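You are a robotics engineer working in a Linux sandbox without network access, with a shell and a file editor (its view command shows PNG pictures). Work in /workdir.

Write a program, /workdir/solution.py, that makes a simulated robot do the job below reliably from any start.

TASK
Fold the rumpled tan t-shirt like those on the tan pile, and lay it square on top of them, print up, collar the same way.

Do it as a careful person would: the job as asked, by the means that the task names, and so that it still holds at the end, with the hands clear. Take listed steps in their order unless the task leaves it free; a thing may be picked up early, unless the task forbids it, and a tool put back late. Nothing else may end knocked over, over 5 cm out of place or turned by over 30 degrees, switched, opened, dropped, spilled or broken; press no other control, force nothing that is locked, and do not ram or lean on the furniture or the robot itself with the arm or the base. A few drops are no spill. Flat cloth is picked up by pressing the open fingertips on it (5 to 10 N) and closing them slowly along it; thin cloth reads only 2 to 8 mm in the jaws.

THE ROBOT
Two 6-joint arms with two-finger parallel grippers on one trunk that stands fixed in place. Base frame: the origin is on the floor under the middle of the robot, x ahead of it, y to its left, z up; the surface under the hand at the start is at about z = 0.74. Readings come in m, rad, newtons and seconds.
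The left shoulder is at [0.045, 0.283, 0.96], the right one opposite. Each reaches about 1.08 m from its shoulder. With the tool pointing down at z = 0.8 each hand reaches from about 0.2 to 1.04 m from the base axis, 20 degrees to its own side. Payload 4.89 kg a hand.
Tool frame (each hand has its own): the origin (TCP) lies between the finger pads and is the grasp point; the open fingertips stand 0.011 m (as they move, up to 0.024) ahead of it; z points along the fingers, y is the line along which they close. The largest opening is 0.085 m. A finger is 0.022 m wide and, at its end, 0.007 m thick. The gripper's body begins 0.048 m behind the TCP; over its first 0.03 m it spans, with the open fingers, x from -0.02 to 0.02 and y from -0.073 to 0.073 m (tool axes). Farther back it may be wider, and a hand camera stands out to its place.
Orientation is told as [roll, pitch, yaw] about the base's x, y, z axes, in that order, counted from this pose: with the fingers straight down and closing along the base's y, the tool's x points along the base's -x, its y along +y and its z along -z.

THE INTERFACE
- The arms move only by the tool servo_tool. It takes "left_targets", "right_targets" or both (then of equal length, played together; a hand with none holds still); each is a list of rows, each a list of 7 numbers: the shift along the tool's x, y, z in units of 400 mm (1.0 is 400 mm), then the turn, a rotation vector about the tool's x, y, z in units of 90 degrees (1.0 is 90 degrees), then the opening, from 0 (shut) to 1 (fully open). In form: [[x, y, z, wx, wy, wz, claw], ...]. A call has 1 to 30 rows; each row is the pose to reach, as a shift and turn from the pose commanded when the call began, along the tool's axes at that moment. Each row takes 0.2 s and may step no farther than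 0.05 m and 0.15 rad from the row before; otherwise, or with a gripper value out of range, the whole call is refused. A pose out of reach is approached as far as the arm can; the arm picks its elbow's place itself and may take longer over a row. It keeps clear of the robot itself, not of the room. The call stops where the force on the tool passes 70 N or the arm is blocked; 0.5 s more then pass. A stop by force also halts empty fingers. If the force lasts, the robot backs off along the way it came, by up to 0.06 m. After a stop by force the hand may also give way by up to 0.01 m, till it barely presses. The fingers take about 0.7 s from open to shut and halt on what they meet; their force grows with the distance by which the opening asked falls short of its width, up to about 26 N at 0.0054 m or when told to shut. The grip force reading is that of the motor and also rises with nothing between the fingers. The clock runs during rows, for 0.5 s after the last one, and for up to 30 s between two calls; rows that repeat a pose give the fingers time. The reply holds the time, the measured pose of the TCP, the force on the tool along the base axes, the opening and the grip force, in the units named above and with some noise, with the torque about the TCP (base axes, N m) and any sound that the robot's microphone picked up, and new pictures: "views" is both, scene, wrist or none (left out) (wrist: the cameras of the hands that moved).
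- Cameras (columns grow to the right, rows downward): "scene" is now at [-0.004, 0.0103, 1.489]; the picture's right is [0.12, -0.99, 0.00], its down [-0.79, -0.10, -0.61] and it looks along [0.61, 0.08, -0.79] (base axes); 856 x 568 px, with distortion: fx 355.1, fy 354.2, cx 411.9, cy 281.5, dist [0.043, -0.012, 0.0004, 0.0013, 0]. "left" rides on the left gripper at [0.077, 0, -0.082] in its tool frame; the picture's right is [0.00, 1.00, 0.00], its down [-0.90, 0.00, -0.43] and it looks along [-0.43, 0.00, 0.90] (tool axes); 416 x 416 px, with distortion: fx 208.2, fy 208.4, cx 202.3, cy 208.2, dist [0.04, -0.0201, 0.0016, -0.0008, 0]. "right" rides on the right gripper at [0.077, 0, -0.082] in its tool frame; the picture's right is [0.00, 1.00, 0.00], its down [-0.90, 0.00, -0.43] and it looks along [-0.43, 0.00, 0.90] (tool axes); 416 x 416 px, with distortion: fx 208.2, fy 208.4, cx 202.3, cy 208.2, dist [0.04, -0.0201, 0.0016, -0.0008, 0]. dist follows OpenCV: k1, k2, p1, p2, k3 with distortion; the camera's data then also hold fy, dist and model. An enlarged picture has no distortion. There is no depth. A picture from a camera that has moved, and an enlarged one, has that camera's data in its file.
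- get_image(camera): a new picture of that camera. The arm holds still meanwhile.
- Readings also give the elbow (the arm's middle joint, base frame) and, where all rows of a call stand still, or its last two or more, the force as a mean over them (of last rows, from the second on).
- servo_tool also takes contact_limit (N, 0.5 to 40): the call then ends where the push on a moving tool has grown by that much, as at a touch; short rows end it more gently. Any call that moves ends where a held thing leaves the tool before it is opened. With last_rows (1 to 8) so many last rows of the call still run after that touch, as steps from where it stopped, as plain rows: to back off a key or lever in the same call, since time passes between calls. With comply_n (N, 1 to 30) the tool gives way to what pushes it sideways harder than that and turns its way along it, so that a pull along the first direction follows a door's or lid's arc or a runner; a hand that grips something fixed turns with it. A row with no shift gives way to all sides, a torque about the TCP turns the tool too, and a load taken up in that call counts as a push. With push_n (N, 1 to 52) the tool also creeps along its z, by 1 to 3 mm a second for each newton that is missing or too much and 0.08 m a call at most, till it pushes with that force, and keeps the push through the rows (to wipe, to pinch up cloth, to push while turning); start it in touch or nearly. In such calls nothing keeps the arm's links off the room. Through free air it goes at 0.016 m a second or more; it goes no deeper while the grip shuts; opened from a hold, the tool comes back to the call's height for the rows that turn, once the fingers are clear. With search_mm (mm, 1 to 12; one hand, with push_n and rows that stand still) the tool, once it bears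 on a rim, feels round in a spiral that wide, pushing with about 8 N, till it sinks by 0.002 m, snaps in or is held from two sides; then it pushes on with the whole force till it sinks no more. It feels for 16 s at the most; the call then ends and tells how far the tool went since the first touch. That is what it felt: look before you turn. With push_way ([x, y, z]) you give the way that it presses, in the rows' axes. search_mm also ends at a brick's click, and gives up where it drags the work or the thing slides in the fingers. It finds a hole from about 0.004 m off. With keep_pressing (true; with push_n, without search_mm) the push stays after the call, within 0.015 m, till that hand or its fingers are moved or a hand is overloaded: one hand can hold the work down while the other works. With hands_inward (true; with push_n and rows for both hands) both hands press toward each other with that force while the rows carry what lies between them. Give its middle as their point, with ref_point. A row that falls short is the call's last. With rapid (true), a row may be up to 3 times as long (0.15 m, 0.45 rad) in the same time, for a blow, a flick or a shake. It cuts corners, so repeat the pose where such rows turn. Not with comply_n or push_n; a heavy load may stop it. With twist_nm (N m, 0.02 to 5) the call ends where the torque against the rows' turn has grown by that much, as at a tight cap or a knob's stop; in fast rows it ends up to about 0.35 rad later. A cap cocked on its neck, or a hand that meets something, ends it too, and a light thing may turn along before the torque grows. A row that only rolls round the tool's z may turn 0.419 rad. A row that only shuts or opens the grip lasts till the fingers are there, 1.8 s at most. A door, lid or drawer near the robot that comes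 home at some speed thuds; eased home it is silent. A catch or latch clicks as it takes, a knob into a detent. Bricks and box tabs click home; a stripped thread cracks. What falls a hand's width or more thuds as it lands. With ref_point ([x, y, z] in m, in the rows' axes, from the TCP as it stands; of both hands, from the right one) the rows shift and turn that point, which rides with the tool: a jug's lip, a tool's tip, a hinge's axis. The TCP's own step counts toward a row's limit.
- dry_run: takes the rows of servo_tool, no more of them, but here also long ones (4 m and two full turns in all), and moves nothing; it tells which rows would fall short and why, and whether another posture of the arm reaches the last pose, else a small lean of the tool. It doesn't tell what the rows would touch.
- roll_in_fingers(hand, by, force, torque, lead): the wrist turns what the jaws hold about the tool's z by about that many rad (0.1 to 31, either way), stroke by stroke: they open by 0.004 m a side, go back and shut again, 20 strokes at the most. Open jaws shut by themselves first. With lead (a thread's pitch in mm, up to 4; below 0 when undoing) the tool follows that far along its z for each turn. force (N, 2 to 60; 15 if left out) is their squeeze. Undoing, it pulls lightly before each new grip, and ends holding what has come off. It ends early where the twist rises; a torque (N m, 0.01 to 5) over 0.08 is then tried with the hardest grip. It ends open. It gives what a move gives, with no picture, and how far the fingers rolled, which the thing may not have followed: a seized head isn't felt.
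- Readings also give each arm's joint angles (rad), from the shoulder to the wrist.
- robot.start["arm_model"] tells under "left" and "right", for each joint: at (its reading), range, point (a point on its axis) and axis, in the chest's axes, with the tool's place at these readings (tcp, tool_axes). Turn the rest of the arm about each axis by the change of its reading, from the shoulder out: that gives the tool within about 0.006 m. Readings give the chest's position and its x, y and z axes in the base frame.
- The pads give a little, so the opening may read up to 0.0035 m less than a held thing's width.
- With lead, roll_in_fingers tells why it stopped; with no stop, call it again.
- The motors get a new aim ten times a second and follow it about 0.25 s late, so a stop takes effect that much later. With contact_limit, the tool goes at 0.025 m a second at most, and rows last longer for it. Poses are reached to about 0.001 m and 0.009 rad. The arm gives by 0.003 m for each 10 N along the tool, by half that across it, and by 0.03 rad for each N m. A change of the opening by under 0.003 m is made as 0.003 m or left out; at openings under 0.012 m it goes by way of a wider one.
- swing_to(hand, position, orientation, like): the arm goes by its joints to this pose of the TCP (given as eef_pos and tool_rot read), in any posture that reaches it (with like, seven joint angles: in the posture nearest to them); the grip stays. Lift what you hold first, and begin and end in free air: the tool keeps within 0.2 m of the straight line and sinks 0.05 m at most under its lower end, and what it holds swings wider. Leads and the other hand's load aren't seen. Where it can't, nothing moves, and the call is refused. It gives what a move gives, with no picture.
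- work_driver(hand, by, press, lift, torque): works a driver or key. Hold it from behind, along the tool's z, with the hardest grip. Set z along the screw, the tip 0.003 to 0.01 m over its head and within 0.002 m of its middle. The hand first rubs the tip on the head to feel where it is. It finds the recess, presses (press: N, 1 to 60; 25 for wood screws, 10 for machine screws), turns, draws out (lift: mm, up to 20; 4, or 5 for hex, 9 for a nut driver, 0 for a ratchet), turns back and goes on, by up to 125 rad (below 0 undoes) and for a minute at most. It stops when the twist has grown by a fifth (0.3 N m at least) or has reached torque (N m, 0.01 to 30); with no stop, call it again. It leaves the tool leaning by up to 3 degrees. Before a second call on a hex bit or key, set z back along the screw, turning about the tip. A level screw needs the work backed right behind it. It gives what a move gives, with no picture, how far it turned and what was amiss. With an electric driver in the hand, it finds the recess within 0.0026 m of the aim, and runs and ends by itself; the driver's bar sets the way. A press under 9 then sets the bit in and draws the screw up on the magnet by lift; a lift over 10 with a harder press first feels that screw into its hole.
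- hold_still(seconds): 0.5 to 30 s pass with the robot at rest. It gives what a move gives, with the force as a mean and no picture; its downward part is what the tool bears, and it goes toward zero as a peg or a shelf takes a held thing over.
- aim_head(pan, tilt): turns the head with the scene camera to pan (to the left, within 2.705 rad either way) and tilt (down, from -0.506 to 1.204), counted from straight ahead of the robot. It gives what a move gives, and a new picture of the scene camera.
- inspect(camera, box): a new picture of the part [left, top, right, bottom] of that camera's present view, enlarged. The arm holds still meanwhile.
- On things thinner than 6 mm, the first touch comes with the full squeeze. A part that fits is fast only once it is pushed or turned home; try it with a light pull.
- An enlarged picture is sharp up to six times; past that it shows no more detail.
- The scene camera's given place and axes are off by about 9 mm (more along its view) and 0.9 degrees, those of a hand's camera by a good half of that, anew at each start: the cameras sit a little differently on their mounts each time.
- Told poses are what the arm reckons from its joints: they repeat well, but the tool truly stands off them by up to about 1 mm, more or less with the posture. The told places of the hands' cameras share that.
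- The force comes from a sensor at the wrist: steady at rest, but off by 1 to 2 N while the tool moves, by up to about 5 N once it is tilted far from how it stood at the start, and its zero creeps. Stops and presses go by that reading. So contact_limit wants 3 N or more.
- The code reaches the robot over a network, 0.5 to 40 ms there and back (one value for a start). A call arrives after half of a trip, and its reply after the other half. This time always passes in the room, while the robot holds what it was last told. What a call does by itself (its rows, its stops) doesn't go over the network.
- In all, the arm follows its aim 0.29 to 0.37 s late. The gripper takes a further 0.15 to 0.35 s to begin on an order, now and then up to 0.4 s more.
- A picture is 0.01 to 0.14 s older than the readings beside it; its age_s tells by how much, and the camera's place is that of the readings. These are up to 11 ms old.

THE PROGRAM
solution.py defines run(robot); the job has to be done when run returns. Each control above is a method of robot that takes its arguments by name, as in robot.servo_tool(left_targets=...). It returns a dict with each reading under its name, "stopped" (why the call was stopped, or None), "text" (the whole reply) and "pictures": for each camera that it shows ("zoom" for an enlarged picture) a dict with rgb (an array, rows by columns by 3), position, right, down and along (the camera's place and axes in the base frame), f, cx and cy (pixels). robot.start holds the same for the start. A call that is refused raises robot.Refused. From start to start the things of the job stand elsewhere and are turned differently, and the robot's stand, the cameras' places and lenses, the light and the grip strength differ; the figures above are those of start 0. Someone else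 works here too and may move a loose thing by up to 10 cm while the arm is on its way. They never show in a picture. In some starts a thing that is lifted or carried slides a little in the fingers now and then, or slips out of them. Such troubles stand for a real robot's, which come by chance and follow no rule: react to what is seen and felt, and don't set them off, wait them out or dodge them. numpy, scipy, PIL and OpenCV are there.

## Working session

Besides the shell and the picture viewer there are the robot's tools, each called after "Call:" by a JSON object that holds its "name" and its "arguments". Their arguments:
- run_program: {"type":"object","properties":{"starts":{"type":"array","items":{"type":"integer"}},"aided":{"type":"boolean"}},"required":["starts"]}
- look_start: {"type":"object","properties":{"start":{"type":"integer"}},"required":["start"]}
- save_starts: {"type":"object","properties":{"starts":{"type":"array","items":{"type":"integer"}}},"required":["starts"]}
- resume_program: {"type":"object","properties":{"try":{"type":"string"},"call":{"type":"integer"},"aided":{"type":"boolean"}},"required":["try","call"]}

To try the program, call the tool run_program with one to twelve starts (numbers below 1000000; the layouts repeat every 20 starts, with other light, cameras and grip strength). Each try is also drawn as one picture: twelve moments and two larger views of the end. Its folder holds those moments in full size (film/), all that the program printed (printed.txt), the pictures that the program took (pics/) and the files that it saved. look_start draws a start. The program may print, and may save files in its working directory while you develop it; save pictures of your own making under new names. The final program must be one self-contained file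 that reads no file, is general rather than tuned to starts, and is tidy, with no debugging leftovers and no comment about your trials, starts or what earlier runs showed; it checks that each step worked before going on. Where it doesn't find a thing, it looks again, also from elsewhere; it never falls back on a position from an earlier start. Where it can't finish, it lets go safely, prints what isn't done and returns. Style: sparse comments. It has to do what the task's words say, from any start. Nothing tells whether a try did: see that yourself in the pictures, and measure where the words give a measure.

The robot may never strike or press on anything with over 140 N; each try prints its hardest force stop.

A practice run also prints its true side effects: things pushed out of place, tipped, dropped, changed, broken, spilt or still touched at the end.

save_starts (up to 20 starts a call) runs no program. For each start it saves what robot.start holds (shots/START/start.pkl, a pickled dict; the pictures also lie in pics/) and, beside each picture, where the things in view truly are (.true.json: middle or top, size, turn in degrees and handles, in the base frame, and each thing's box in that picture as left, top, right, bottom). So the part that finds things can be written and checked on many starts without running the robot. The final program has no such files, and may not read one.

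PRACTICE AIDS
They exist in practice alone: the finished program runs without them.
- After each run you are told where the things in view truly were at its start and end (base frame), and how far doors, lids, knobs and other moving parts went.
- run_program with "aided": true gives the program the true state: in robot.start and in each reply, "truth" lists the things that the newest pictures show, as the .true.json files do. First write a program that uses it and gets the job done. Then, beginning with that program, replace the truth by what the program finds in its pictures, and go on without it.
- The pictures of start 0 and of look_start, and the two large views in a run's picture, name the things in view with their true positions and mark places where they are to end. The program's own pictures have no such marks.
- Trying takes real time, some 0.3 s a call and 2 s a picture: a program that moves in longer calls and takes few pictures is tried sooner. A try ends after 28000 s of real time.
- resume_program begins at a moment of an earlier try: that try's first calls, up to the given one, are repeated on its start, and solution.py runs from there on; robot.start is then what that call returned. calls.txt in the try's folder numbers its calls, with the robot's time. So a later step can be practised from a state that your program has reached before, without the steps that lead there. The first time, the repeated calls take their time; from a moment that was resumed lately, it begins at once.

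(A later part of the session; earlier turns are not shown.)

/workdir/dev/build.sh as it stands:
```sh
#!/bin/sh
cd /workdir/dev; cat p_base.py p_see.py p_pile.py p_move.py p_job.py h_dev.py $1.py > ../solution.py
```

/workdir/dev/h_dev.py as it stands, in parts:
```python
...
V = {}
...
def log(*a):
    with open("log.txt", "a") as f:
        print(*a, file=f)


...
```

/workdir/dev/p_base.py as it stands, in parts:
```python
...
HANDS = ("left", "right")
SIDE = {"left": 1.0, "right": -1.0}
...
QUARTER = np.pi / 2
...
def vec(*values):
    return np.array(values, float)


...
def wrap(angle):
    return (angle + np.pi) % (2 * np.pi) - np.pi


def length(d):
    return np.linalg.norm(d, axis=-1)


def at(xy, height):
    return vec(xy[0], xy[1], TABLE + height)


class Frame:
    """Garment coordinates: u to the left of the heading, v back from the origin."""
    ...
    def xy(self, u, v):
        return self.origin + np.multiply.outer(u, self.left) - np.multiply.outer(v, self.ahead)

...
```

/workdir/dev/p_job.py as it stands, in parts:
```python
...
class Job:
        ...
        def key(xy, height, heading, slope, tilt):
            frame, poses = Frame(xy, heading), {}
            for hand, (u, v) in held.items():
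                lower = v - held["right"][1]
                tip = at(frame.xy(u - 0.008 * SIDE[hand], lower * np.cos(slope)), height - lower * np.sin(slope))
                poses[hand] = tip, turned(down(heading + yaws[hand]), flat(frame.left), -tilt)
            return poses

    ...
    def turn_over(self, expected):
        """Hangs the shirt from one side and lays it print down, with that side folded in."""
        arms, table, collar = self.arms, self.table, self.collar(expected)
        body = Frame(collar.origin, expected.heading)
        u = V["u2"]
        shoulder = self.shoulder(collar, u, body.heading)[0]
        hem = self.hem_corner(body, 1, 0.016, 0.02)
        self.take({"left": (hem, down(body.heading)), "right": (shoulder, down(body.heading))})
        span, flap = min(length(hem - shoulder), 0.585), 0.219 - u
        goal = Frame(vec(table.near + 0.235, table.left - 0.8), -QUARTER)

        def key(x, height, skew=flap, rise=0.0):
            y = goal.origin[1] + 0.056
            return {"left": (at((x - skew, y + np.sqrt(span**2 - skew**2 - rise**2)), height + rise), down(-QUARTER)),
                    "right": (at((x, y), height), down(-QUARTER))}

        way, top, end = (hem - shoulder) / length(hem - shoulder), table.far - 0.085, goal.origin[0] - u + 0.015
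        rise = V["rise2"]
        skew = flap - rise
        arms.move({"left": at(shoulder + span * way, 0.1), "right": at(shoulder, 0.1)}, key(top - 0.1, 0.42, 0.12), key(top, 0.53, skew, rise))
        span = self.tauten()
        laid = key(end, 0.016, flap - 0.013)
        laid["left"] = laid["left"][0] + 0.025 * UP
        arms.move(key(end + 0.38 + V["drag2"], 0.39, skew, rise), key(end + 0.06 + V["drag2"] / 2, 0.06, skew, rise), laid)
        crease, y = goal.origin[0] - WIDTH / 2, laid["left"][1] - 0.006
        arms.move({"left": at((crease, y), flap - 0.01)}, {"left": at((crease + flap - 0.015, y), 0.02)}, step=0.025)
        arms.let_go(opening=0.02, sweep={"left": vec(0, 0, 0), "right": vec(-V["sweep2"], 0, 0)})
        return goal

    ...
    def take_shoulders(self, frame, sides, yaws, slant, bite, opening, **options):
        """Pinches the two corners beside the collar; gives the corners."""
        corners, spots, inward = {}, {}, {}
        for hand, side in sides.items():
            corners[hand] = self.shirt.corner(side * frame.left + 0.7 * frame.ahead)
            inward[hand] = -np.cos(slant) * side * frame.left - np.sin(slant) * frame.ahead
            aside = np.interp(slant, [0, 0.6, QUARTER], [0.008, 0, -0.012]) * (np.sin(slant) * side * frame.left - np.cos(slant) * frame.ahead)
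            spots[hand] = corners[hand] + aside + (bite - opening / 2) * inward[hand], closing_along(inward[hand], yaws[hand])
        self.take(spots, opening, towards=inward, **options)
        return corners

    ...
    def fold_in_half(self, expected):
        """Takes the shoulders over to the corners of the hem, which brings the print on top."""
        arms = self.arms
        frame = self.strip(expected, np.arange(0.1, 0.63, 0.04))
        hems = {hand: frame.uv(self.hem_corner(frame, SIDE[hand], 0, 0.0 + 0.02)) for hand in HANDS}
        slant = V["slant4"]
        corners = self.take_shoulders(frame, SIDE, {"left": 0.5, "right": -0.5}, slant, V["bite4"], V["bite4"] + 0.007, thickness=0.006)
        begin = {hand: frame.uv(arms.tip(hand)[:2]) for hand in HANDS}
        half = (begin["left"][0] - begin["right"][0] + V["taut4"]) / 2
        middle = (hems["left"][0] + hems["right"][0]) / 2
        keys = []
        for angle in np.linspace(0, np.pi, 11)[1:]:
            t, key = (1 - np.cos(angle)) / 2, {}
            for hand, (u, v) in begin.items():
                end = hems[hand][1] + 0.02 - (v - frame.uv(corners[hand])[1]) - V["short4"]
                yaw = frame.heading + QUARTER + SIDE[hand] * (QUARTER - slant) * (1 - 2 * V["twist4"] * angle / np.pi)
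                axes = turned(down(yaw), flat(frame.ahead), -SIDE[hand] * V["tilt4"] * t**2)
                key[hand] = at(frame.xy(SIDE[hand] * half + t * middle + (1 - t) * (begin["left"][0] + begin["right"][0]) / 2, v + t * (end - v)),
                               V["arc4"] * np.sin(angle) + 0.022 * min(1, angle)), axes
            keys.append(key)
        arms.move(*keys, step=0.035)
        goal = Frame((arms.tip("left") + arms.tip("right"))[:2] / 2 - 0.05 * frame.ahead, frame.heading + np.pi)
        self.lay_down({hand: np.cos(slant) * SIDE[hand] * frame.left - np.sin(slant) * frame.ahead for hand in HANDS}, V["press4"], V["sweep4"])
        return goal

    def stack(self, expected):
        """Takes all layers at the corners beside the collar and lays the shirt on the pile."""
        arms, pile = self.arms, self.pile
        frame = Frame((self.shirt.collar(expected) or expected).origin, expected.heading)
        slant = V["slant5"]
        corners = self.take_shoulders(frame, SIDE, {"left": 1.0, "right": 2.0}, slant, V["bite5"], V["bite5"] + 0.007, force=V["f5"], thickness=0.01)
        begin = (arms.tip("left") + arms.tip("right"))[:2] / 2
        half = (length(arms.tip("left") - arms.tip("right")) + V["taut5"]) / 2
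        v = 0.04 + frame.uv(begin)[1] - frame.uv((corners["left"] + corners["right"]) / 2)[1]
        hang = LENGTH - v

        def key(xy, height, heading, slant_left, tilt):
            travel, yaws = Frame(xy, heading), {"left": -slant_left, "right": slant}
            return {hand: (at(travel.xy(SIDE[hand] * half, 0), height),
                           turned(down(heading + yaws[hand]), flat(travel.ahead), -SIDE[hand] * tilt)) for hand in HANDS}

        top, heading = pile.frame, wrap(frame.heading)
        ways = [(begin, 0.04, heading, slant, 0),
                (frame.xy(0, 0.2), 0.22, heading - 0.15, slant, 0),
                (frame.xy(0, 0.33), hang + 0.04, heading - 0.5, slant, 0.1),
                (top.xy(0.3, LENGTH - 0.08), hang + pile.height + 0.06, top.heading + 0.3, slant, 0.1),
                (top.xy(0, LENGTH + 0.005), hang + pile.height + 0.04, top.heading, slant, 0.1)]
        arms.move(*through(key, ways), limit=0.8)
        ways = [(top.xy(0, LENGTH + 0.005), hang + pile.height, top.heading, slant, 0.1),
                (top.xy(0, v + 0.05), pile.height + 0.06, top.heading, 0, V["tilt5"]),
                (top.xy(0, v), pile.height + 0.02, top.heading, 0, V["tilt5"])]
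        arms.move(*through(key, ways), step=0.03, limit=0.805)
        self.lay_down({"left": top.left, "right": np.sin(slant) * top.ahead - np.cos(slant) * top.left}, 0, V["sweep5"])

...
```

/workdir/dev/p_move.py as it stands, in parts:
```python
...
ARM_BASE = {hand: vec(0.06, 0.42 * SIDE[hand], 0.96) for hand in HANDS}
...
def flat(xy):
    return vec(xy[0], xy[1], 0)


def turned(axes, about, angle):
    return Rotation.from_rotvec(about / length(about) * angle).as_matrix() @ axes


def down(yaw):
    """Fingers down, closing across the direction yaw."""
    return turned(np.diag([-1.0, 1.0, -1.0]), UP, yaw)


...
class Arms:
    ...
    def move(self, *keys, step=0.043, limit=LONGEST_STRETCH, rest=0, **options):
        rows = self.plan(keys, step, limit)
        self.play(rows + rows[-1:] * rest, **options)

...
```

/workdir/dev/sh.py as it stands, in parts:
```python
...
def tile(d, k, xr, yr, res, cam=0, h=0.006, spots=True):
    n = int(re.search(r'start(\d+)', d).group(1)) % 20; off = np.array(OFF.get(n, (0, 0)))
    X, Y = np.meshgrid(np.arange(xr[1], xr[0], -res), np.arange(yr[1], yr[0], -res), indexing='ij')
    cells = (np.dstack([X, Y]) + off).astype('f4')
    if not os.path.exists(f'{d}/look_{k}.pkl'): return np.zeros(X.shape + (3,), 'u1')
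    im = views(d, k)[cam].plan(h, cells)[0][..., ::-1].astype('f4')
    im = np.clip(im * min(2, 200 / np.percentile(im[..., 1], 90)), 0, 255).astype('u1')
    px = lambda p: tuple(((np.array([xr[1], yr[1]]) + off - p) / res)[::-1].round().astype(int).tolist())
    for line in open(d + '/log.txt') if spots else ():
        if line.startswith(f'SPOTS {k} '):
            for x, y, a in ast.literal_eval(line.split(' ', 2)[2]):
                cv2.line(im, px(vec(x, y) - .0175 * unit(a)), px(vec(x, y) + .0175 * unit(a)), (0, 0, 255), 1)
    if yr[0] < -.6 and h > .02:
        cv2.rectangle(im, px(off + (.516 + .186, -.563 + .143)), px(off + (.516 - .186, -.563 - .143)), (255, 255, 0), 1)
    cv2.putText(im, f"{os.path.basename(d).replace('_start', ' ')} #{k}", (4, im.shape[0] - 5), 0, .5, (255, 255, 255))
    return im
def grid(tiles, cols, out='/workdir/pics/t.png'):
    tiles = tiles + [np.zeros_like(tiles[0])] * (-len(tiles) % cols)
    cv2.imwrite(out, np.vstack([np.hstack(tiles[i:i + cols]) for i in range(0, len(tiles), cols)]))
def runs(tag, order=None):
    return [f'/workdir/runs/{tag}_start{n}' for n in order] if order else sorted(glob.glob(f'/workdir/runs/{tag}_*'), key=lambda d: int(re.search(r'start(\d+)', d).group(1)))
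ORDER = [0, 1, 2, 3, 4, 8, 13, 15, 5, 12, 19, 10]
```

```bash
cd /workdir; python - <<'E'
p='/workdir/dev/p_job.py'; s=open(p).read()
s=s.replace("goal = Frame(vec(table.near + 0.235, table.left - 0.8), -QUARTER)","goal = Frame(vec(max(0.512, table.near + 0.18), table.left - 0.812), -QUARTER)")
s=s.replace('-SIDE[hand] * V["tilt4"] * t**2)','-0.25 * (hand == "left") * t)')
s=s.replace('''        def key(xy, height, heading, slant_left, tilt):
            travel, yaws = Frame(xy, heading), {"left": -slant_left, "right": slant}
            return {hand: (at(travel.xy(SIDE[hand] * half, 0), height),
                           turned(down(heading + yaws[hand]), flat(travel.ahead), -SIDE[hand] * tilt)) for hand in HANDS}
''','''        def key(xy, height, heading, slant_left, tilt):
            travel, yaws = Frame(xy, heading), {"left": -slant_left, "right": slant}
            return {hand: (at(travel.xy(SIDE[hand] * half, 0), height),
                           turned(down(heading + yaws[hand]), flat(travel.ahead), -SIDE[hand] * tilt)) for hand in HANDS}
''')
s=s.replace("top.heading + 0.3, slant, 0.1)","top.heading + 0.3, slant, 0.4)").replace("top.heading, slant, 0.1)","top.heading, 0, 0.7)")
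s=s.replace('''        arms.move(*keys, step=0.035)
        goal = Frame((arms''','''        arms.move(*keys, step=0.035)
        goal = Frame((arms''')
s=s.replace('''np.interp(slant, [0, 0.6, QUARTER], [0.008, 0, -0.012])''','''np.interp(slant, [-0.3, 0, 0.6, QUARTER], [0.011, 0.007, 0, -0.012])''')
open(p,'w').write(s)
p='/workdir/dev/r7.py'; s=open(p).read()
a=s.index('    slant4'); b=s.index('\n\n\ndef run')
s=s[:a]+'''    slant4=(0.0, 0.0, 0.6, 0.6, 1.4, -0.25, -0.25, 0.6, 0.0, 0.0, 0.2, 1.4), twist4=(1, 0, 1, 0, 1, 1, 0.5, 1, 0.5, 1, 1, 1),
    bite4=(0.028, 0.028, 0.028, 0.028, 0.028, 0.028, 0.028, 0.021, 0.021, 0.021, 0.021, 0.021), taut4=(0.004, 0.004, 0.004, 0.004, 0.004, 0.012, 0.012, 0.012, 0.012, 0.004, 0.012, 0.012), short4=(0.004,),
    arc4=(0.22, 0.22, 0.22, 0.14, 0.14), press4=(0, 2), sweep4=(0.03, 0.03, 0.03, 0.0, 0.03),
    slant5=(0.0, 0.6, 0.2, 0.0, 0.6, 1.4, 0.0, 0.6, 0.0, 0.0, 0.0, 0.0), bite5=(0.035, 0.035, 0.028, 0.042), f5=(10,), taut5=(0.004, 0.012), tilt5=(0.5,), sweep5=(0.03,))'''+s[b:]
open(p,'w').write(s)
E
dev/build.sh r7; python dev/fake2.py 0 1 2 3 4 8 13 15 5 12 19 10 | grep -v "turn_over"
```

```text
start 0 [0 0]
  53 stack n=29 clear -0.025 (7, 0, 28) st 0.244..0.796 q6 1.73 sinq5 0.95 [ 0.33 -0.44  1.15] 40 [ 0.33 -0.7   1.15] 40
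  54 stack n=16 clear -0.025 (7, 0, 0) st 0.551..0.804 q6 1.35 sinq5 0.92 [ 0.64 -0.44  0.81] 40 [ 0.65 -0.69  0.82] 29
  time 140 calls 58
start 1 [0 0]
  57 stack n=4 clear -0.026 (7, 0, 3) st 0.561..0.721 q6 1.95 sinq5 0.95 [ 0.33 -0.43  1.14] 40 [ 0.33 -0.71  1.14] 40
  58 stack n=16 clear -0.022 (7, 0, 0) st 0.552..0.804 q6 1.95 sinq5 0.93 [ 0.64 -0.43  0.82] 36 [ 0.64 -0.7   0.82] 29
  time 146 calls 62
start 2 [0 0]
  53 stack n=30 clear -0.025 (7, 0, 29) st 0.237..0.797 q6 1.55 sinq5 0.95 [ 0.33 -0.43  1.15] 40 [ 0.33 -0.71  1.15] 40
  54 stack n=16 clear -0.024 (7, 0, 0) st 0.556..0.803 q6 1.55 sinq5 0.93 [ 0.64 -0.43  0.82] 38 [ 0.65 -0.7   0.82] 29
  time 139 calls 58
start 3 [0 0]
  56 stack n=29 clear -0.024 (7, 0, 28) st 0.250..0.795 q6 1.74 sinq5 0.95 [ 0.33 -0.45  1.15] 40 [ 0.33 -0.7   1.15] 40
  57 stack n=16 clear -0.024 (7, 0, 0) st 0.549..0.804 q6 1.35 sinq5 0.92 [ 0.64 -0.44  0.81] 41 [ 0.65 -0.69  0.82] 29
  time 142 calls 61
start 4 [0 0]
  39 take/hover n=15 clear -0.025 (5, 5, 13) st 0.239..0.782 q6 1.32 sinq5 0.86 [ 0.63 -0.33  0.83] 36 [ 0.38 -0.33  0.83] 0
  40 take/pinch n=5 clear -0.023 (4, 5, 0) st 0.215..0.782 q6 1.00 sinq5 0.86 [ 0.63 -0.33  0.77] 36 [ 0.38 -0.33  0.77] 0
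  41 press/stay n=3 clear -0.023 (4, 5, 0) st 0.215..0.782 q6 1.00 sinq5 0.86 [ 0.63 -0.33  0.77] 36 [ 0.38 -0.33  0.77] 0
  42 take/pinch n=4 clear -0.026 (4, 5, 3) st 0.216..0.779 q6 0.99 sinq5 0.86 [ 0.63 -0.32  0.77] 36 [ 0.39 -0.32  0.77] 0
  43 grip/stay n=1 clear -0.026 (4, 5, 0) st 0.220..0.772 q6 0.99 sinq5 0.86 [ 0.63 -0.32  0.77] 36 [ 0.39 -0.32  0.77] 0
  44 fold_in_half n=24 clear -0.004 (3, 5, 0) st 0.223..0.785 q6 0.98 sinq5 0.91 [0.65 0.29 0.78] 14 [0.38 0.29 0.78] 0
  53 stack n=30 clear -0.012 (7, 0, 29) st 0.243..0.797 q6 1.92 sinq5 0.93 [ 0.33 -0.4   1.14] 38 [ 0.35 -0.66  1.14] 38
  54 stack n=1 clear -0.026 (7, 0, 0) st 0.602..0.724 q6 1.95 sinq5 0.95 [ 0.33 -0.44  1.14] 40 [ 0.33 -0.7   1.14] 40
  55 stack n=16 clear -0.022 (7, 0, 0) st 0.550..0.804 q6 1.95 sinq5 0.93 [ 0.64 -0.43  0.82] 37 [ 0.64 -0.69  0.82] 29
  time 137 calls 59
start 8 [0 0]
  56 stack n=30 clear 0.012 (7, 0, 29) st 0.233..0.796 q6 2.70 sinq5 0.96 [ 0.34 -0.36  1.13] 37 [ 0.36 -0.65  1.13] 37
  57 stack n=2 clear -0.022 (7, 0, 1) st 0.588..0.709 q6 2.76 sinq5 0.95 [ 0.33 -0.42  1.13] 40 [ 0.33 -0.72  1.13] 40
  58 stack n=15 clear -0.021 (7, 0, 0) st 0.553..0.804 q6 2.76 sinq5 0.93 [ 0.63 -0.42  0.82] 33 [ 0.63 -0.71  0.82] 29
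  time 142 calls 62
start 13 [0 0]
  53 stack n=29 clear -0.024 (7, 0, 28) st 0.236..0.799 q6 1.73 sinq5 0.95 [ 0.33 -0.44  1.15] 40 [ 0.33 -0.71  1.15] 40
  54 stack n=16 clear -0.025 (7, 0, 0) st 0.556..0.805 q6 1.35 sinq5 0.93 [ 0.64 -0.43  0.82] 38 [ 0.65 -0.7   0.82] 29
  time 142 calls 58
start 15 [0 0]
  56 stack n=30 clear 0.006 (7, 0, 29) st 0.246..0.800 q6 1.87 sinq5 0.89 [ 0.34 -0.36  1.14] 36 [ 0.36 -0.62  1.14] 36
  57 stack n=2 clear -0.027 (7, 0, 1) st 0.580..0.724 q6 1.95 sinq5 0.95 [ 0.33 -0.44  1.13] 40 [ 0.33 -0.7   1.13] 40
  58 stack n=16 clear -0.023 (7, 0, 0) st 0.546..0.804 q6 1.95 sinq5 0.93 [ 0.63 -0.43  0.82] 37 [ 0.64 -0.69  0.82] 29
  time 144 calls 62
start 5 [ 0.05 -0.05]
  53 stack n=28 clear 0.011 (7, 0, 27) st 0.271..0.792 q6 1.83 sinq5 0.94 [ 0.38 -0.49  1.15] 40 [ 0.38 -0.75  1.15] 40
  54 stack n=17 clear 0.013 (7, 0, 0) st 0.614..0.845 q6 1.30 sinq5 0.89 [ 0.69 -0.48  0.81] 61 [ 0.7  -0.74  0.82] 29
  55 grip/stay n=1 clear 0.229 (1, 0, 0) st 0.680..0.845 q6 0.92 sinq5 0.89 [ 0.69 -0.48  0.81] 61 [ 0.7  -0.74  0.82] 29
  56 lay_down/let_go n=8 clear 0.234 (1, 0, 0) st 0.689..0.834 q6 0.91 sinq5 0.87 [ 0.68 -0.43  0.88] 64 [ 0.7  -0.78  0.9 ] 29
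  time 139 calls 58
start 12 [0.1 0.1]
  49 lay_down/let_go n=8 clear 0.001 (0, 4, 7) st 0.594..0.780 q6 1.73 sinq5 1.00 [0.72 0.4  0.87] 14 [0.39 0.4  0.87] 2
  time 144 calls 62
start 19 [0.1 0. ]
  54 stack n=17 clear 0.064 (7, 0, 0) st 0.616..0.831 q6 1.21 sinq5 0.88 [ 0.74 -0.42  0.81] 62 [ 0.75 -0.7   0.82] 29
  55 grip/stay n=1 clear 0.245 (6, 6, 0) st 0.699..0.831 q6 0.85 sinq5 0.88 [ 0.74 -0.42  0.81] 62 [ 0.75 -0.7   0.82] 29
  56 lay_down/let_go n=8 clear 0.257 (1, 0, 0) st 0.706..0.820 q6 0.84 sinq5 0.86 [ 0.73 -0.37  0.88] 62 [ 0.75 -0.74  0.9 ] 29
  time 141 calls 58
start 10 [0.   0.05]
  49 lay_down/let_go n=8 clear 0.019 (0, 4, 7) st 0.552..0.761 q6 0.87 sinq5 1.00 [0.66 0.38 0.87] 14 [0.37 0.38 0.88] 0
  56 stack n=30 clear -0.012 (7, 0, 29) st 0.236..0.797 q6 1.62 sinq5 0.94 [ 0.33 -0.4   1.15] 40 [ 0.33 -0.65  1.15] 40
  57 stack n=16 clear -0.012 (7, 0, 0) st 0.518..0.802 q6 1.32 sinq5 0.93 [ 0.65 -0.39  0.82] 30 [ 0.65 -0.64  0.82] 29
  time 141 calls 61
```

```bash
cd /workdir; python - <<'E'
p='/workdir/dev/p_job.py'; s=open(p).read()
s=s.replace('{"left": -slant_left, "right": slant}','{"left": np.pi - slant_left, "right": slant}')
s=s.replace('{"left": 1.0, "right": 2.0}','{"left": frame.heading + np.pi - slant, "right": frame.heading + slant}')
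s=s.replace("top.heading + 0.3, slant, 0.4)","top.heading + 0.3, slant / 2, 0.4)").replace("top.heading, 0, 0.7)","top.heading, 0, 0.6)")
open(p,'w').write(s)
p='/workdir/dev/r7.py'; s=open(p).read()
s=s.replace("slant4=(0.0, 0.0, 0.6, 0.6, 1.4, -0.25, -0.25, 0.6, 0.0, 0.0, 0.2, 1.4)","slant4=(0.0, 0.0, 0.6, 0.6, 0.3, -0.25, -0.25, 0.6, 0.0, 0.0, 0.2, 1.4)").replace("slant5=(0.0, 0.6, 0.2, 0.0, 0.6, 1.4, 0.0, 0.6, 0.0, 0.0, 0.0, 0.0)","slant5=(0.0, 0.6, 0.2, 0.0, 0.6, 1.3, 0.0, 0.6, 0.0, 0.0, 0.0, 0.0)")
open(p,'w').write(s)
E
dev/build.sh r7; python dev/fake2.py 0 1 2 3 4 8 13 15 5 12 19 10 | grep -v "turn_over"
```

```text
start 0 [0 0]
  53 stack n=29 clear 0.019 (5, 1, 28) st 0.244..0.796 q6 2.00 sinq5 0.96 [ 0.33 -0.44  1.15] 34 [ 0.33 -0.7   1.15] 34
  time 138 calls 58
start 1 [0 0]
  time 144 calls 62
start 2 [0 0]
  time 137 calls 58
start 3 [0 0]
  56 stack n=29 clear 0.017 (5, 1, 28) st 0.250..0.795 q6 2.00 sinq5 0.96 [ 0.33 -0.45  1.15] 34 [ 0.33 -0.69  1.15] 34
  time 140 calls 61
start 4 [0 0]
  time 138 calls 59
start 8 [0 0]
  51 take/hover n=14 clear 0.005 (5, 4, 13) st 0.246..0.781 q6 2.93 sinq5 0.93 [0.38 0.3  0.83] 0 [0.63 0.31 0.83] 25
  52 take/pinch n=5 clear 0.005 (5, 4, 0) st 0.225..0.780 q6 2.93 sinq5 0.93 [0.38 0.3  0.77] 0 [0.63 0.31 0.78] 25
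  53 press/stay n=3 clear 0.005 (5, 4, 0) st 0.225..0.778 q6 2.93 sinq5 0.93 [0.38 0.3  0.77] 0 [0.63 0.31 0.78] 25
  54 take/pinch n=4 clear -0.001 (5, 4, 3) st 0.227..0.775 q6 2.92 sinq5 0.93 [0.39 0.29 0.77] 0 [0.63 0.29 0.78] 25
  55 grip/stay n=1 clear -0.001 (5, 4, 0) st 0.233..0.765 q6 2.89 sinq5 0.93 [0.39 0.29 0.77] 0 [0.63 0.29 0.78] 25
  56 stack n=30 clear 0.025 (5, 4, 0) st 0.234..0.796 q6 2.89 sinq5 0.96 [ 0.33 -0.39  1.13] 33 [ 0.35 -0.67  1.13] 33
  time 142 calls 62
start 13 [0 0]
  time 139 calls 58
start 15 [0 0]
  time 142 calls 62
start 5 [ 0.05 -0.05]
  54 stack n=17 clear 0.054 (4, 1, 0) st 0.604..0.845 q6 2.22 sinq5 0.89 [ 0.69 -0.48  0.81] 61 [ 0.7  -0.74  0.82] 29
  55 grip/stay n=1 clear 0.229 (1, 0, 0) st 0.680..0.845 q6 2.22 sinq5 0.89 [ 0.69 -0.48  0.81] 61 [ 0.7  -0.74  0.82] 29
  56 lay_down/let_go n=8 clear 0.234 (1, 0, 0) st 0.689..0.834 q6 2.24 sinq5 0.87 [ 0.68 -0.43  0.88] 64 [ 0.7  -0.78  0.9 ] 29
  time 137 calls 58
start 12 [0.1 0.1]
  49 lay_down/let_go n=8 clear 0.001 (0, 4, 7) st 0.594..0.780 q6 1.73 sinq5 1.00 [0.72 0.4  0.87] 14 [0.39 0.4  0.87] 2
  time 142 calls 62
start 19 [0.1 0. ]
  54 stack n=17 clear 0.110 (5, 1, 0) st 0.606..0.831 q6 2.30 sinq5 0.88 [ 0.74 -0.42  0.81] 62 [ 0.75 -0.7   0.82] 29
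  55 grip/stay n=1 clear 0.245 (6, 6, 0) st 0.699..0.831 q6 2.30 sinq5 0.88 [ 0.74 -0.42  0.81] 62 [ 0.75 -0.7   0.82] 29
  56 lay_down/let_go n=8 clear 0.257 (1, 0, 0) st 0.706..0.820 q6 2.32 sinq5 0.86 [ 0.73 -0.37  0.88] 62 [ 0.75 -0.74  0.9 ] 29
  time 139 calls 58
start 10 [0.   0.05]
  49 lay_down/let_go n=8 clear 0.019 (0, 4, 7) st 0.552..0.761 q6 0.87 sinq5 1.00 [0.66 0.38 0.87] 14 [0.37 0.38 0.88] 0
  time 139 calls 61
```

```bash
cd /workdir; python - <<'E'
p='/workdir/dev/p_job.py'; s=open(p).read()
s=s.replace('''        top, heading = pile.frame, wrap(frame.heading)
''','''        top, heading = pile.frame, wrap(frame.heading)
        out = top.xy(half, v) - ARM_BASE["left"][:2]
        top = Frame(top.origin - out * max(0, 1 - 1.088 / length(out)), top.heading)
''')
s=s.replace("step=0.03, limit=0.805)","step=0.03, limit=0.802)")
open(p,'w').write(s)
p='/workdir/dev/r7.py'; s=open(p).read()
s=s.replace("0.6, 1.3, 0.0","0.6, 0.9, 0.0")
open(p,'w').write(s)
E
dev/build.sh r7; python dev/fake2.py 8 5 19 | grep -v "turn_over"
```

```text
start 8 [0 0]
  time 141 calls 61
start 5 [ 0.05 -0.05]
  54 stack n=17 clear 0.047 (5, 1, 0) st 0.577..0.814 q6 2.24 sinq5 0.89 [ 0.67 -0.46  0.81] 61 [ 0.68 -0.71  0.82] 29
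  55 grip/stay n=1 clear 0.227 (1, 0, 0) st 0.651..0.814 q6 2.23 sinq5 0.89 [ 0.67 -0.46  0.81] 61 [ 0.68 -0.71  0.82] 29
  time 137 calls 58
start 19 [0.1 0. ]
  54 stack n=17 clear 0.109 (5, 1, 0) st 0.593..0.816 q6 2.31 sinq5 0.88 [ 0.73 -0.41  0.81] 60 [ 0.74 -0.68  0.82] 29
  55 grip/stay n=1 clear 0.244 (6, 6, 0) st 0.684..0.816 q6 2.30 sinq5 0.88 [ 0.73 -0.41  0.81] 60 [ 0.74 -0.68  0.82] 29
  time 139 calls 58
```

Call:
{"name": "run_program", "arguments": {"starts": [0,1,2,3,4,8,13,15,5,12,19,10], "aided": true}}

```text
start 0: the program ran to its end; ended at 197 s after 69 calls; force stops 0; side effects: none; picture: runs/007_start0/film.png
truly, at the start (base frame, m): tan t-shirt middle [0.564, 0.019, 0.751], its own corners (two of the hem, then the upper outer ends) [[0.628, -0.031, 0.764], [0.432, 0.141, 0.764], [0.579, -0.287, 0.741], [0.553, 0.323, 0.741]], the middle of its top edge [0.775, 0.041, 0.742], 46% lying open; folded tan t-shirt middle [0.516, -0.563, 0.769], turned -89.0 degrees; folded tan t-shirt middle [0.522, -0.558, 0.749], turned -91.0 degrees
truly, at the end (base frame, m): tan t-shirt middle [0.486, -0.572, 0.793], its own corners (two of the hem, then the upper outer ends) [[0.647, -0.501, 0.781], [0.636, -0.6, 0.79], [0.447, -0.678, 0.788], [0.456, -0.455, 0.787]], the middle of its top edge [0.667, -0.552, 0.781], 29% lying open

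start 1: the program ran to its end; ended at 205 s after 75 calls; force stops 0; side effects: none; picture: runs/007_start1/film.png
truly, at the start (base frame, m): tan t-shirt middle [0.557, 0.055, 0.751], its own corners (two of the hem, then the upper outer ends) [[0.625, 0.011, 0.764], [0.414, 0.164, 0.764], [0.6, -0.248, 0.741], [0.518, 0.357, 0.741]], the middle of its top edge [0.765, 0.098, 0.742], 46% lying open; folded tan t-shirt middle [0.516, -0.563, 0.769], turned -89.0 degrees; folded tan t-shirt middle [0.522, -0.558, 0.749], turned -91.0 degrees; stew carton middle [0.624, 0.659, 0.809], turned -91.0 degrees; heater sleeve middle [0.624, 0.706, 0.806], turned -91.0 degrees
truly, at the end (base frame, m): tan t-shirt middle [0.448, -0.472, 0.78], its own corners (two of the hem, then the upper outer ends) [[0.413, -0.216, 0.742], [0.473, -0.277, 0.75], [0.4, -0.655, 0.781], [0.461, -0.49, 0.8]], the middle of its top edge [0.667, -0.567, 0.784], 40% lying open

start 2: the program ran to its end; ended at 187 s after 67 calls; force stops 0; side effects: none; picture: runs/007_start2/film.png
truly, at the start (base frame, m): tan t-shirt middle [0.482, 0.017, 0.751], its own corners (two of the hem, then the upper outer ends) [[0.555, -0.017, 0.764], [0.324, 0.105, 0.764], [0.567, -0.277, 0.741], [0.401, 0.311, 0.741]], the middle of its top edge [0.682, 0.088, 0.742], 46% lying open; folded tan t-shirt middle [0.516, -0.563, 0.769], turned -89.0 degrees; folded tan t-shirt middle [0.522, -0.558, 0.749], turned -91.0 degrees; stew carton middle [0.624, 0.659, 0.809], turned -91.0 degrees
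truly, at the end (base frame, m): tan t-shirt middle [0.456, -0.535, 0.795], its own corners (two of the hem, then the upper outer ends) [[0.585, -0.448, 0.78], [0.401, -0.384, 0.742], [0.442, -0.697, 0.741], [0.444, -0.438, 0.793]], the middle of its top edge [0.666, -0.563, 0.781], 31% lying open

start 3: the program ran to its end; ended at 197 s after 75 calls; force stops 0; side effects: club tee on the floor; picture: runs/007_start3/film.png
truly, at the start (base frame, m): tan t-shirt middle [0.474, -0.05, 0.751], its own corners (two of the hem, then the upper outer ends) [[0.545, -0.09, 0.764], [0.324, 0.049, 0.764], [0.537, -0.35, 0.741], [0.415, 0.248, 0.741]], the middle of its top edge [0.679, 0.005, 0.742], 46% lying open; folded tan t-shirt middle [0.516, -0.563, 0.769], turned -89.0 degrees; folded tan t-shirt middle [0.522, -0.558, 0.749], turned -91.0 degrees
truly, at the end (base frame, m): tan t-shirt middle [0.205, -0.432, 0.014], its own corners (two of the hem, then the upper outer ends) [[0.063, -0.284, 0.002], [-0.045, -0.25, 0.002], [0.243, -0.442, 0.001], [0.436, -0.313, 0.001]], the middle of its top edge [0.351, -0.654, 0.004], 45% lying open

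start 4: the program ran to its end; ended at 183 s after 68 calls; force stops 0; side effects: none; picture: runs/007_start4/film.png
truly, at the start (base frame, m): tan t-shirt middle [0.53, -0.01, 0.751], its own corners (two of the hem, then the upper outer ends) [[0.602, -0.046, 0.764], [0.375, 0.082, 0.763], [0.607, -0.306, 0.741], [0.456, 0.285, 0.741]], the middle of its top edge [0.732, 0.056, 0.742], 46% lying open; folded tan t-shirt middle [0.516, -0.563, 0.769], turned -89.0 degrees; folded tan t-shirt middle [0.522, -0.558, 0.749], turned -91.0 degrees
truly, at the end (base frame, m): tan t-shirt middle [0.445, -0.532, 0.794], its own corners (two of the hem, then the upper outer ends) [[0.629, -0.448, 0.781], [0.382, -0.399, 0.76], [0.417, -0.732, 0.742], [0.442, -0.555, 0.78]], the middle of its top edge [0.651, -0.555, 0.781], 31% lying open

start 8: the program ran to its end; ended at 196 s after 75 calls; force stops 0; side effects: none; picture: runs/007_start8/film.png
truly, at the start (base frame, m): tan t-shirt middle [0.534, 0.013, 0.751], its own corners (two of the hem, then the upper outer ends) [[0.609, -0.017, 0.764], [0.373, 0.092, 0.763], [0.636, -0.277, 0.741], [0.437, 0.301, 0.741]], the middle of its top edge [0.73, 0.094, 0.742], 46% lying open; folded tan t-shirt middle [0.516, -0.563, 0.769], turned -89.0 degrees; folded tan t-shirt middle [0.522, -0.558, 0.749], turned -91.0 degrees
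truly, at the end (base frame, m): tan t-shirt middle [0.461, -0.487, 0.776], its own corners (two of the hem, then the upper outer ends) [[0.426, -0.213, 0.746], [0.526, -0.306, 0.749], [0.448, -0.774, 0.741], [0.479, -0.411, 0.79]], the middle of its top edge [0.668, -0.581, 0.781], 46% lying open

start 13: the program ran to its end; ended at 186 s after 69 calls; force stops 0; side effects: none; picture: runs/007_start13/film.png
truly, at the start (base frame, m): tan t-shirt middle [0.568, 0.01, 0.751], its own corners (two of the hem, then the upper outer ends) [[0.644, -0.018, 0.764], [0.404, 0.083, 0.763], [0.679, -0.276, 0.741], [0.461, 0.294, 0.741]], the middle of its top edge [0.761, 0.098, 0.742], 46% lying open; stew carton middle [0.624, 0.659, 0.809], turned -91.0 degrees
truly, at the end (base frame, m): tan t-shirt middle [0.44, -0.489, 0.776], its own corners (two of the hem, then the upper outer ends) [[0.386, -0.269, 0.746], [0.472, -0.314, 0.754], [0.464, -0.717, 0.765], [0.455, -0.455, 0.793]], the middle of its top edge [0.66, -0.568, 0.781], 41% lying open

start 15: the program ran to its end; ended at 199 s after 76 calls; force stops 0; side effects: none; picture: runs/007_start15/film.png
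truly, at the start (base frame, m): tan t-shirt middle [0.565, 0.028, 0.751], its own corners (two of the hem, then the upper outer ends) [[0.636, -0.012, 0.764], [0.417, 0.129, 0.763], [0.625, -0.272, 0.741], [0.51, 0.327, 0.741]], the middle of its top edge [0.771, 0.081, 0.742], 46% lying open; folded tan t-shirt middle [0.516, -0.562, 0.769], turned -89.0 degrees; folded tan t-shirt middle [0.522, -0.558, 0.749], turned -91.0 degrees
truly, at the end (base frame, m): tan t-shirt middle [0.483, -0.567, 0.793], its own corners (two of the hem, then the upper outer ends) [[0.647, -0.503, 0.781], [0.62, -0.637, 0.786], [0.436, -0.738, 0.782], [0.439, -0.439, 0.787]], the middle of its top edge [0.666, -0.555, 0.781], 31% lying open

start 5: the program ran to its end; ended at 164 s after 61 calls; force stops 0; side effects: club tee is still touched; picture: runs/007_start5/film.png
truly, at the start (base frame, m): tan t-shirt middle [0.582, -0.065, 0.751], its own corners (two of the hem, then the upper outer ends) [[0.659, -0.091, 0.764], [0.417, 0.006, 0.763], [0.697, -0.348, 0.741], [0.471, 0.219, 0.741]], the middle of its top edge [0.774, 0.026, 0.742], 46% lying open; folded tan t-shirt middle [0.566, -0.613, 0.769], turned -89.0 degrees; folded tan t-shirt middle [0.572, -0.608, 0.749], turned -91.0 degrees
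truly, at the end (base frame, m): tan t-shirt middle [0.499, 0.144, 0.753], its own corners (two of the hem, then the upper outer ends) [[0.453, 0.289, 0.747], [0.544, 0.264, 0.752], [0.65, 0.112, 0.766], [0.483, 0.164, 0.745]], the middle of its top edge [0.51, 0.26, 0.766], 26% lying open; stew carton middle [0.674, 0.609, 0.809], turned -91.0 degrees; heater sleeve middle [0.674, 0.656, 0.806], turned -91.0 degrees; pouch rack middle [0.674, 0.679, 0.764], turned -90.0 degrees; sundries pack middle [0.674, 0.703, 0.798], turned -91.0 degrees
trouble a pinch caught no cloth

start 12: the program ran to its end; ended at 196 s after 77 calls; force stops 0; side effects: none; picture: runs/007_start12/film.png
truly, at the start (base frame, m): tan t-shirt middle [0.656, 0.123, 0.751], its own corners (two of the hem, then the upper outer ends) [[0.728, 0.087, 0.764], [0.501, 0.216, 0.763], [0.732, -0.173, 0.741], [0.584, 0.419, 0.741]], the middle of its top edge [0.858, 0.188, 0.742], 46% lying open; folded tan t-shirt middle [0.616, -0.463, 0.769], turned -89.0 degrees; folded tan t-shirt middle [0.622, -0.458, 0.749], turned -91.0 degrees
truly, at the end (base frame, m): tan t-shirt middle [0.567, -0.444, 0.792], its own corners (two of the hem, then the upper outer ends) [[0.688, -0.34, 0.781], [0.423, -0.286, 0.741], [0.537, -0.618, 0.741], [0.589, -0.445, 0.78]], the middle of its top edge [0.767, -0.458, 0.781], 32% lying open

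start 19: the program ran to its end; ended at 190 s after 70 calls; force stops 0; side effects: none; picture: runs/007_start19/film.png
truly, at the start (base frame, m): tan t-shirt middle [0.669, 0.007, 0.751], its own corners (two of the hem, then the upper outer ends) [[0.736, -0.039, 0.764], [0.53, 0.121, 0.763], [0.702, -0.297, 0.741], [0.64, 0.31, 0.741]], the middle of its top edge [0.879, 0.042, 0.742], 46% lying open; folded tan t-shirt middle [0.616, -0.563, 0.769], turned -89.0 degrees; folded tan t-shirt middle [0.622, -0.558, 0.749], turned -91.0 degrees
truly, at the end (base frame, m): tan t-shirt middle [0.553, -0.518, 0.791], its own corners (two of the hem, then the upper outer ends) [[0.689, -0.442, 0.781], [0.499, -0.366, 0.741], [0.515, -0.718, 0.741], [0.546, -0.409, 0.783]], the middle of its top edge [0.766, -0.554, 0.781], 33% lying open

start 10: the program ran to its end; ended at 135 s after 52 calls; force stops 0; side effects: club tee is still touched; picture: runs/007_start10/film.png
truly, at the start (base frame, m): tan t-shirt middle [0.551, 0.04, 0.751], its own corners (two of the hem, then the upper outer ends) [[0.627, 0.01, 0.764], [0.389, 0.117, 0.763], [0.655, -0.249, 0.741], [0.452, 0.327, 0.741]], the middle of its top edge [0.747, 0.123, 0.742], 46% lying open; folded tan t-shirt middle [0.516, -0.513, 0.769], turned -89.0 degrees; folded tan t-shirt middle [0.522, -0.508, 0.749], turned -91.0 degrees
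truly, at the end (base frame, m): tan t-shirt middle [0.504, 0.007, 0.747], its own corners (two of the hem, then the upper outer ends) [[0.455, 0.371, 0.75], [0.575, 0.358, 0.751], [0.632, -0.213, 0.752], [0.52, -0.123, 0.745]], the middle of its top edge [0.506, -0.302, 0.742], 57% lying open; folded tan t-shirt middle [0.522, -0.508, 0.749], turned -91.0 degrees; folded tan t-shirt middle [0.516, -0.513, 0.769], turned -89.0 degrees
trouble a pinch caught no cloth
```

```bash
cd /workdir; cat > /tmp/s.py <<'E'
exec(open('dev/sh.py').read())
R=runs('007',ORDER)
T=[]
for d in R:
    V=ast.literal_eval(open(d+'/log.txt').readline())
    for k in (2,3):
        t=tile(d,k,(0.28,0.9),(-0.44,0.42),0.0019,0)
        cv2.putText(t,' '.join(f"{q}={V[q]}" for q in (('pull','u2','rise2','drag2','sweep2'),('u3','taut3','arc3'))[k-2]),(5,15),0,.45,(255,255,255))
        T.append(t)
grid(T,4)
E
python /tmp/s.py
```

```text
(no output)
```

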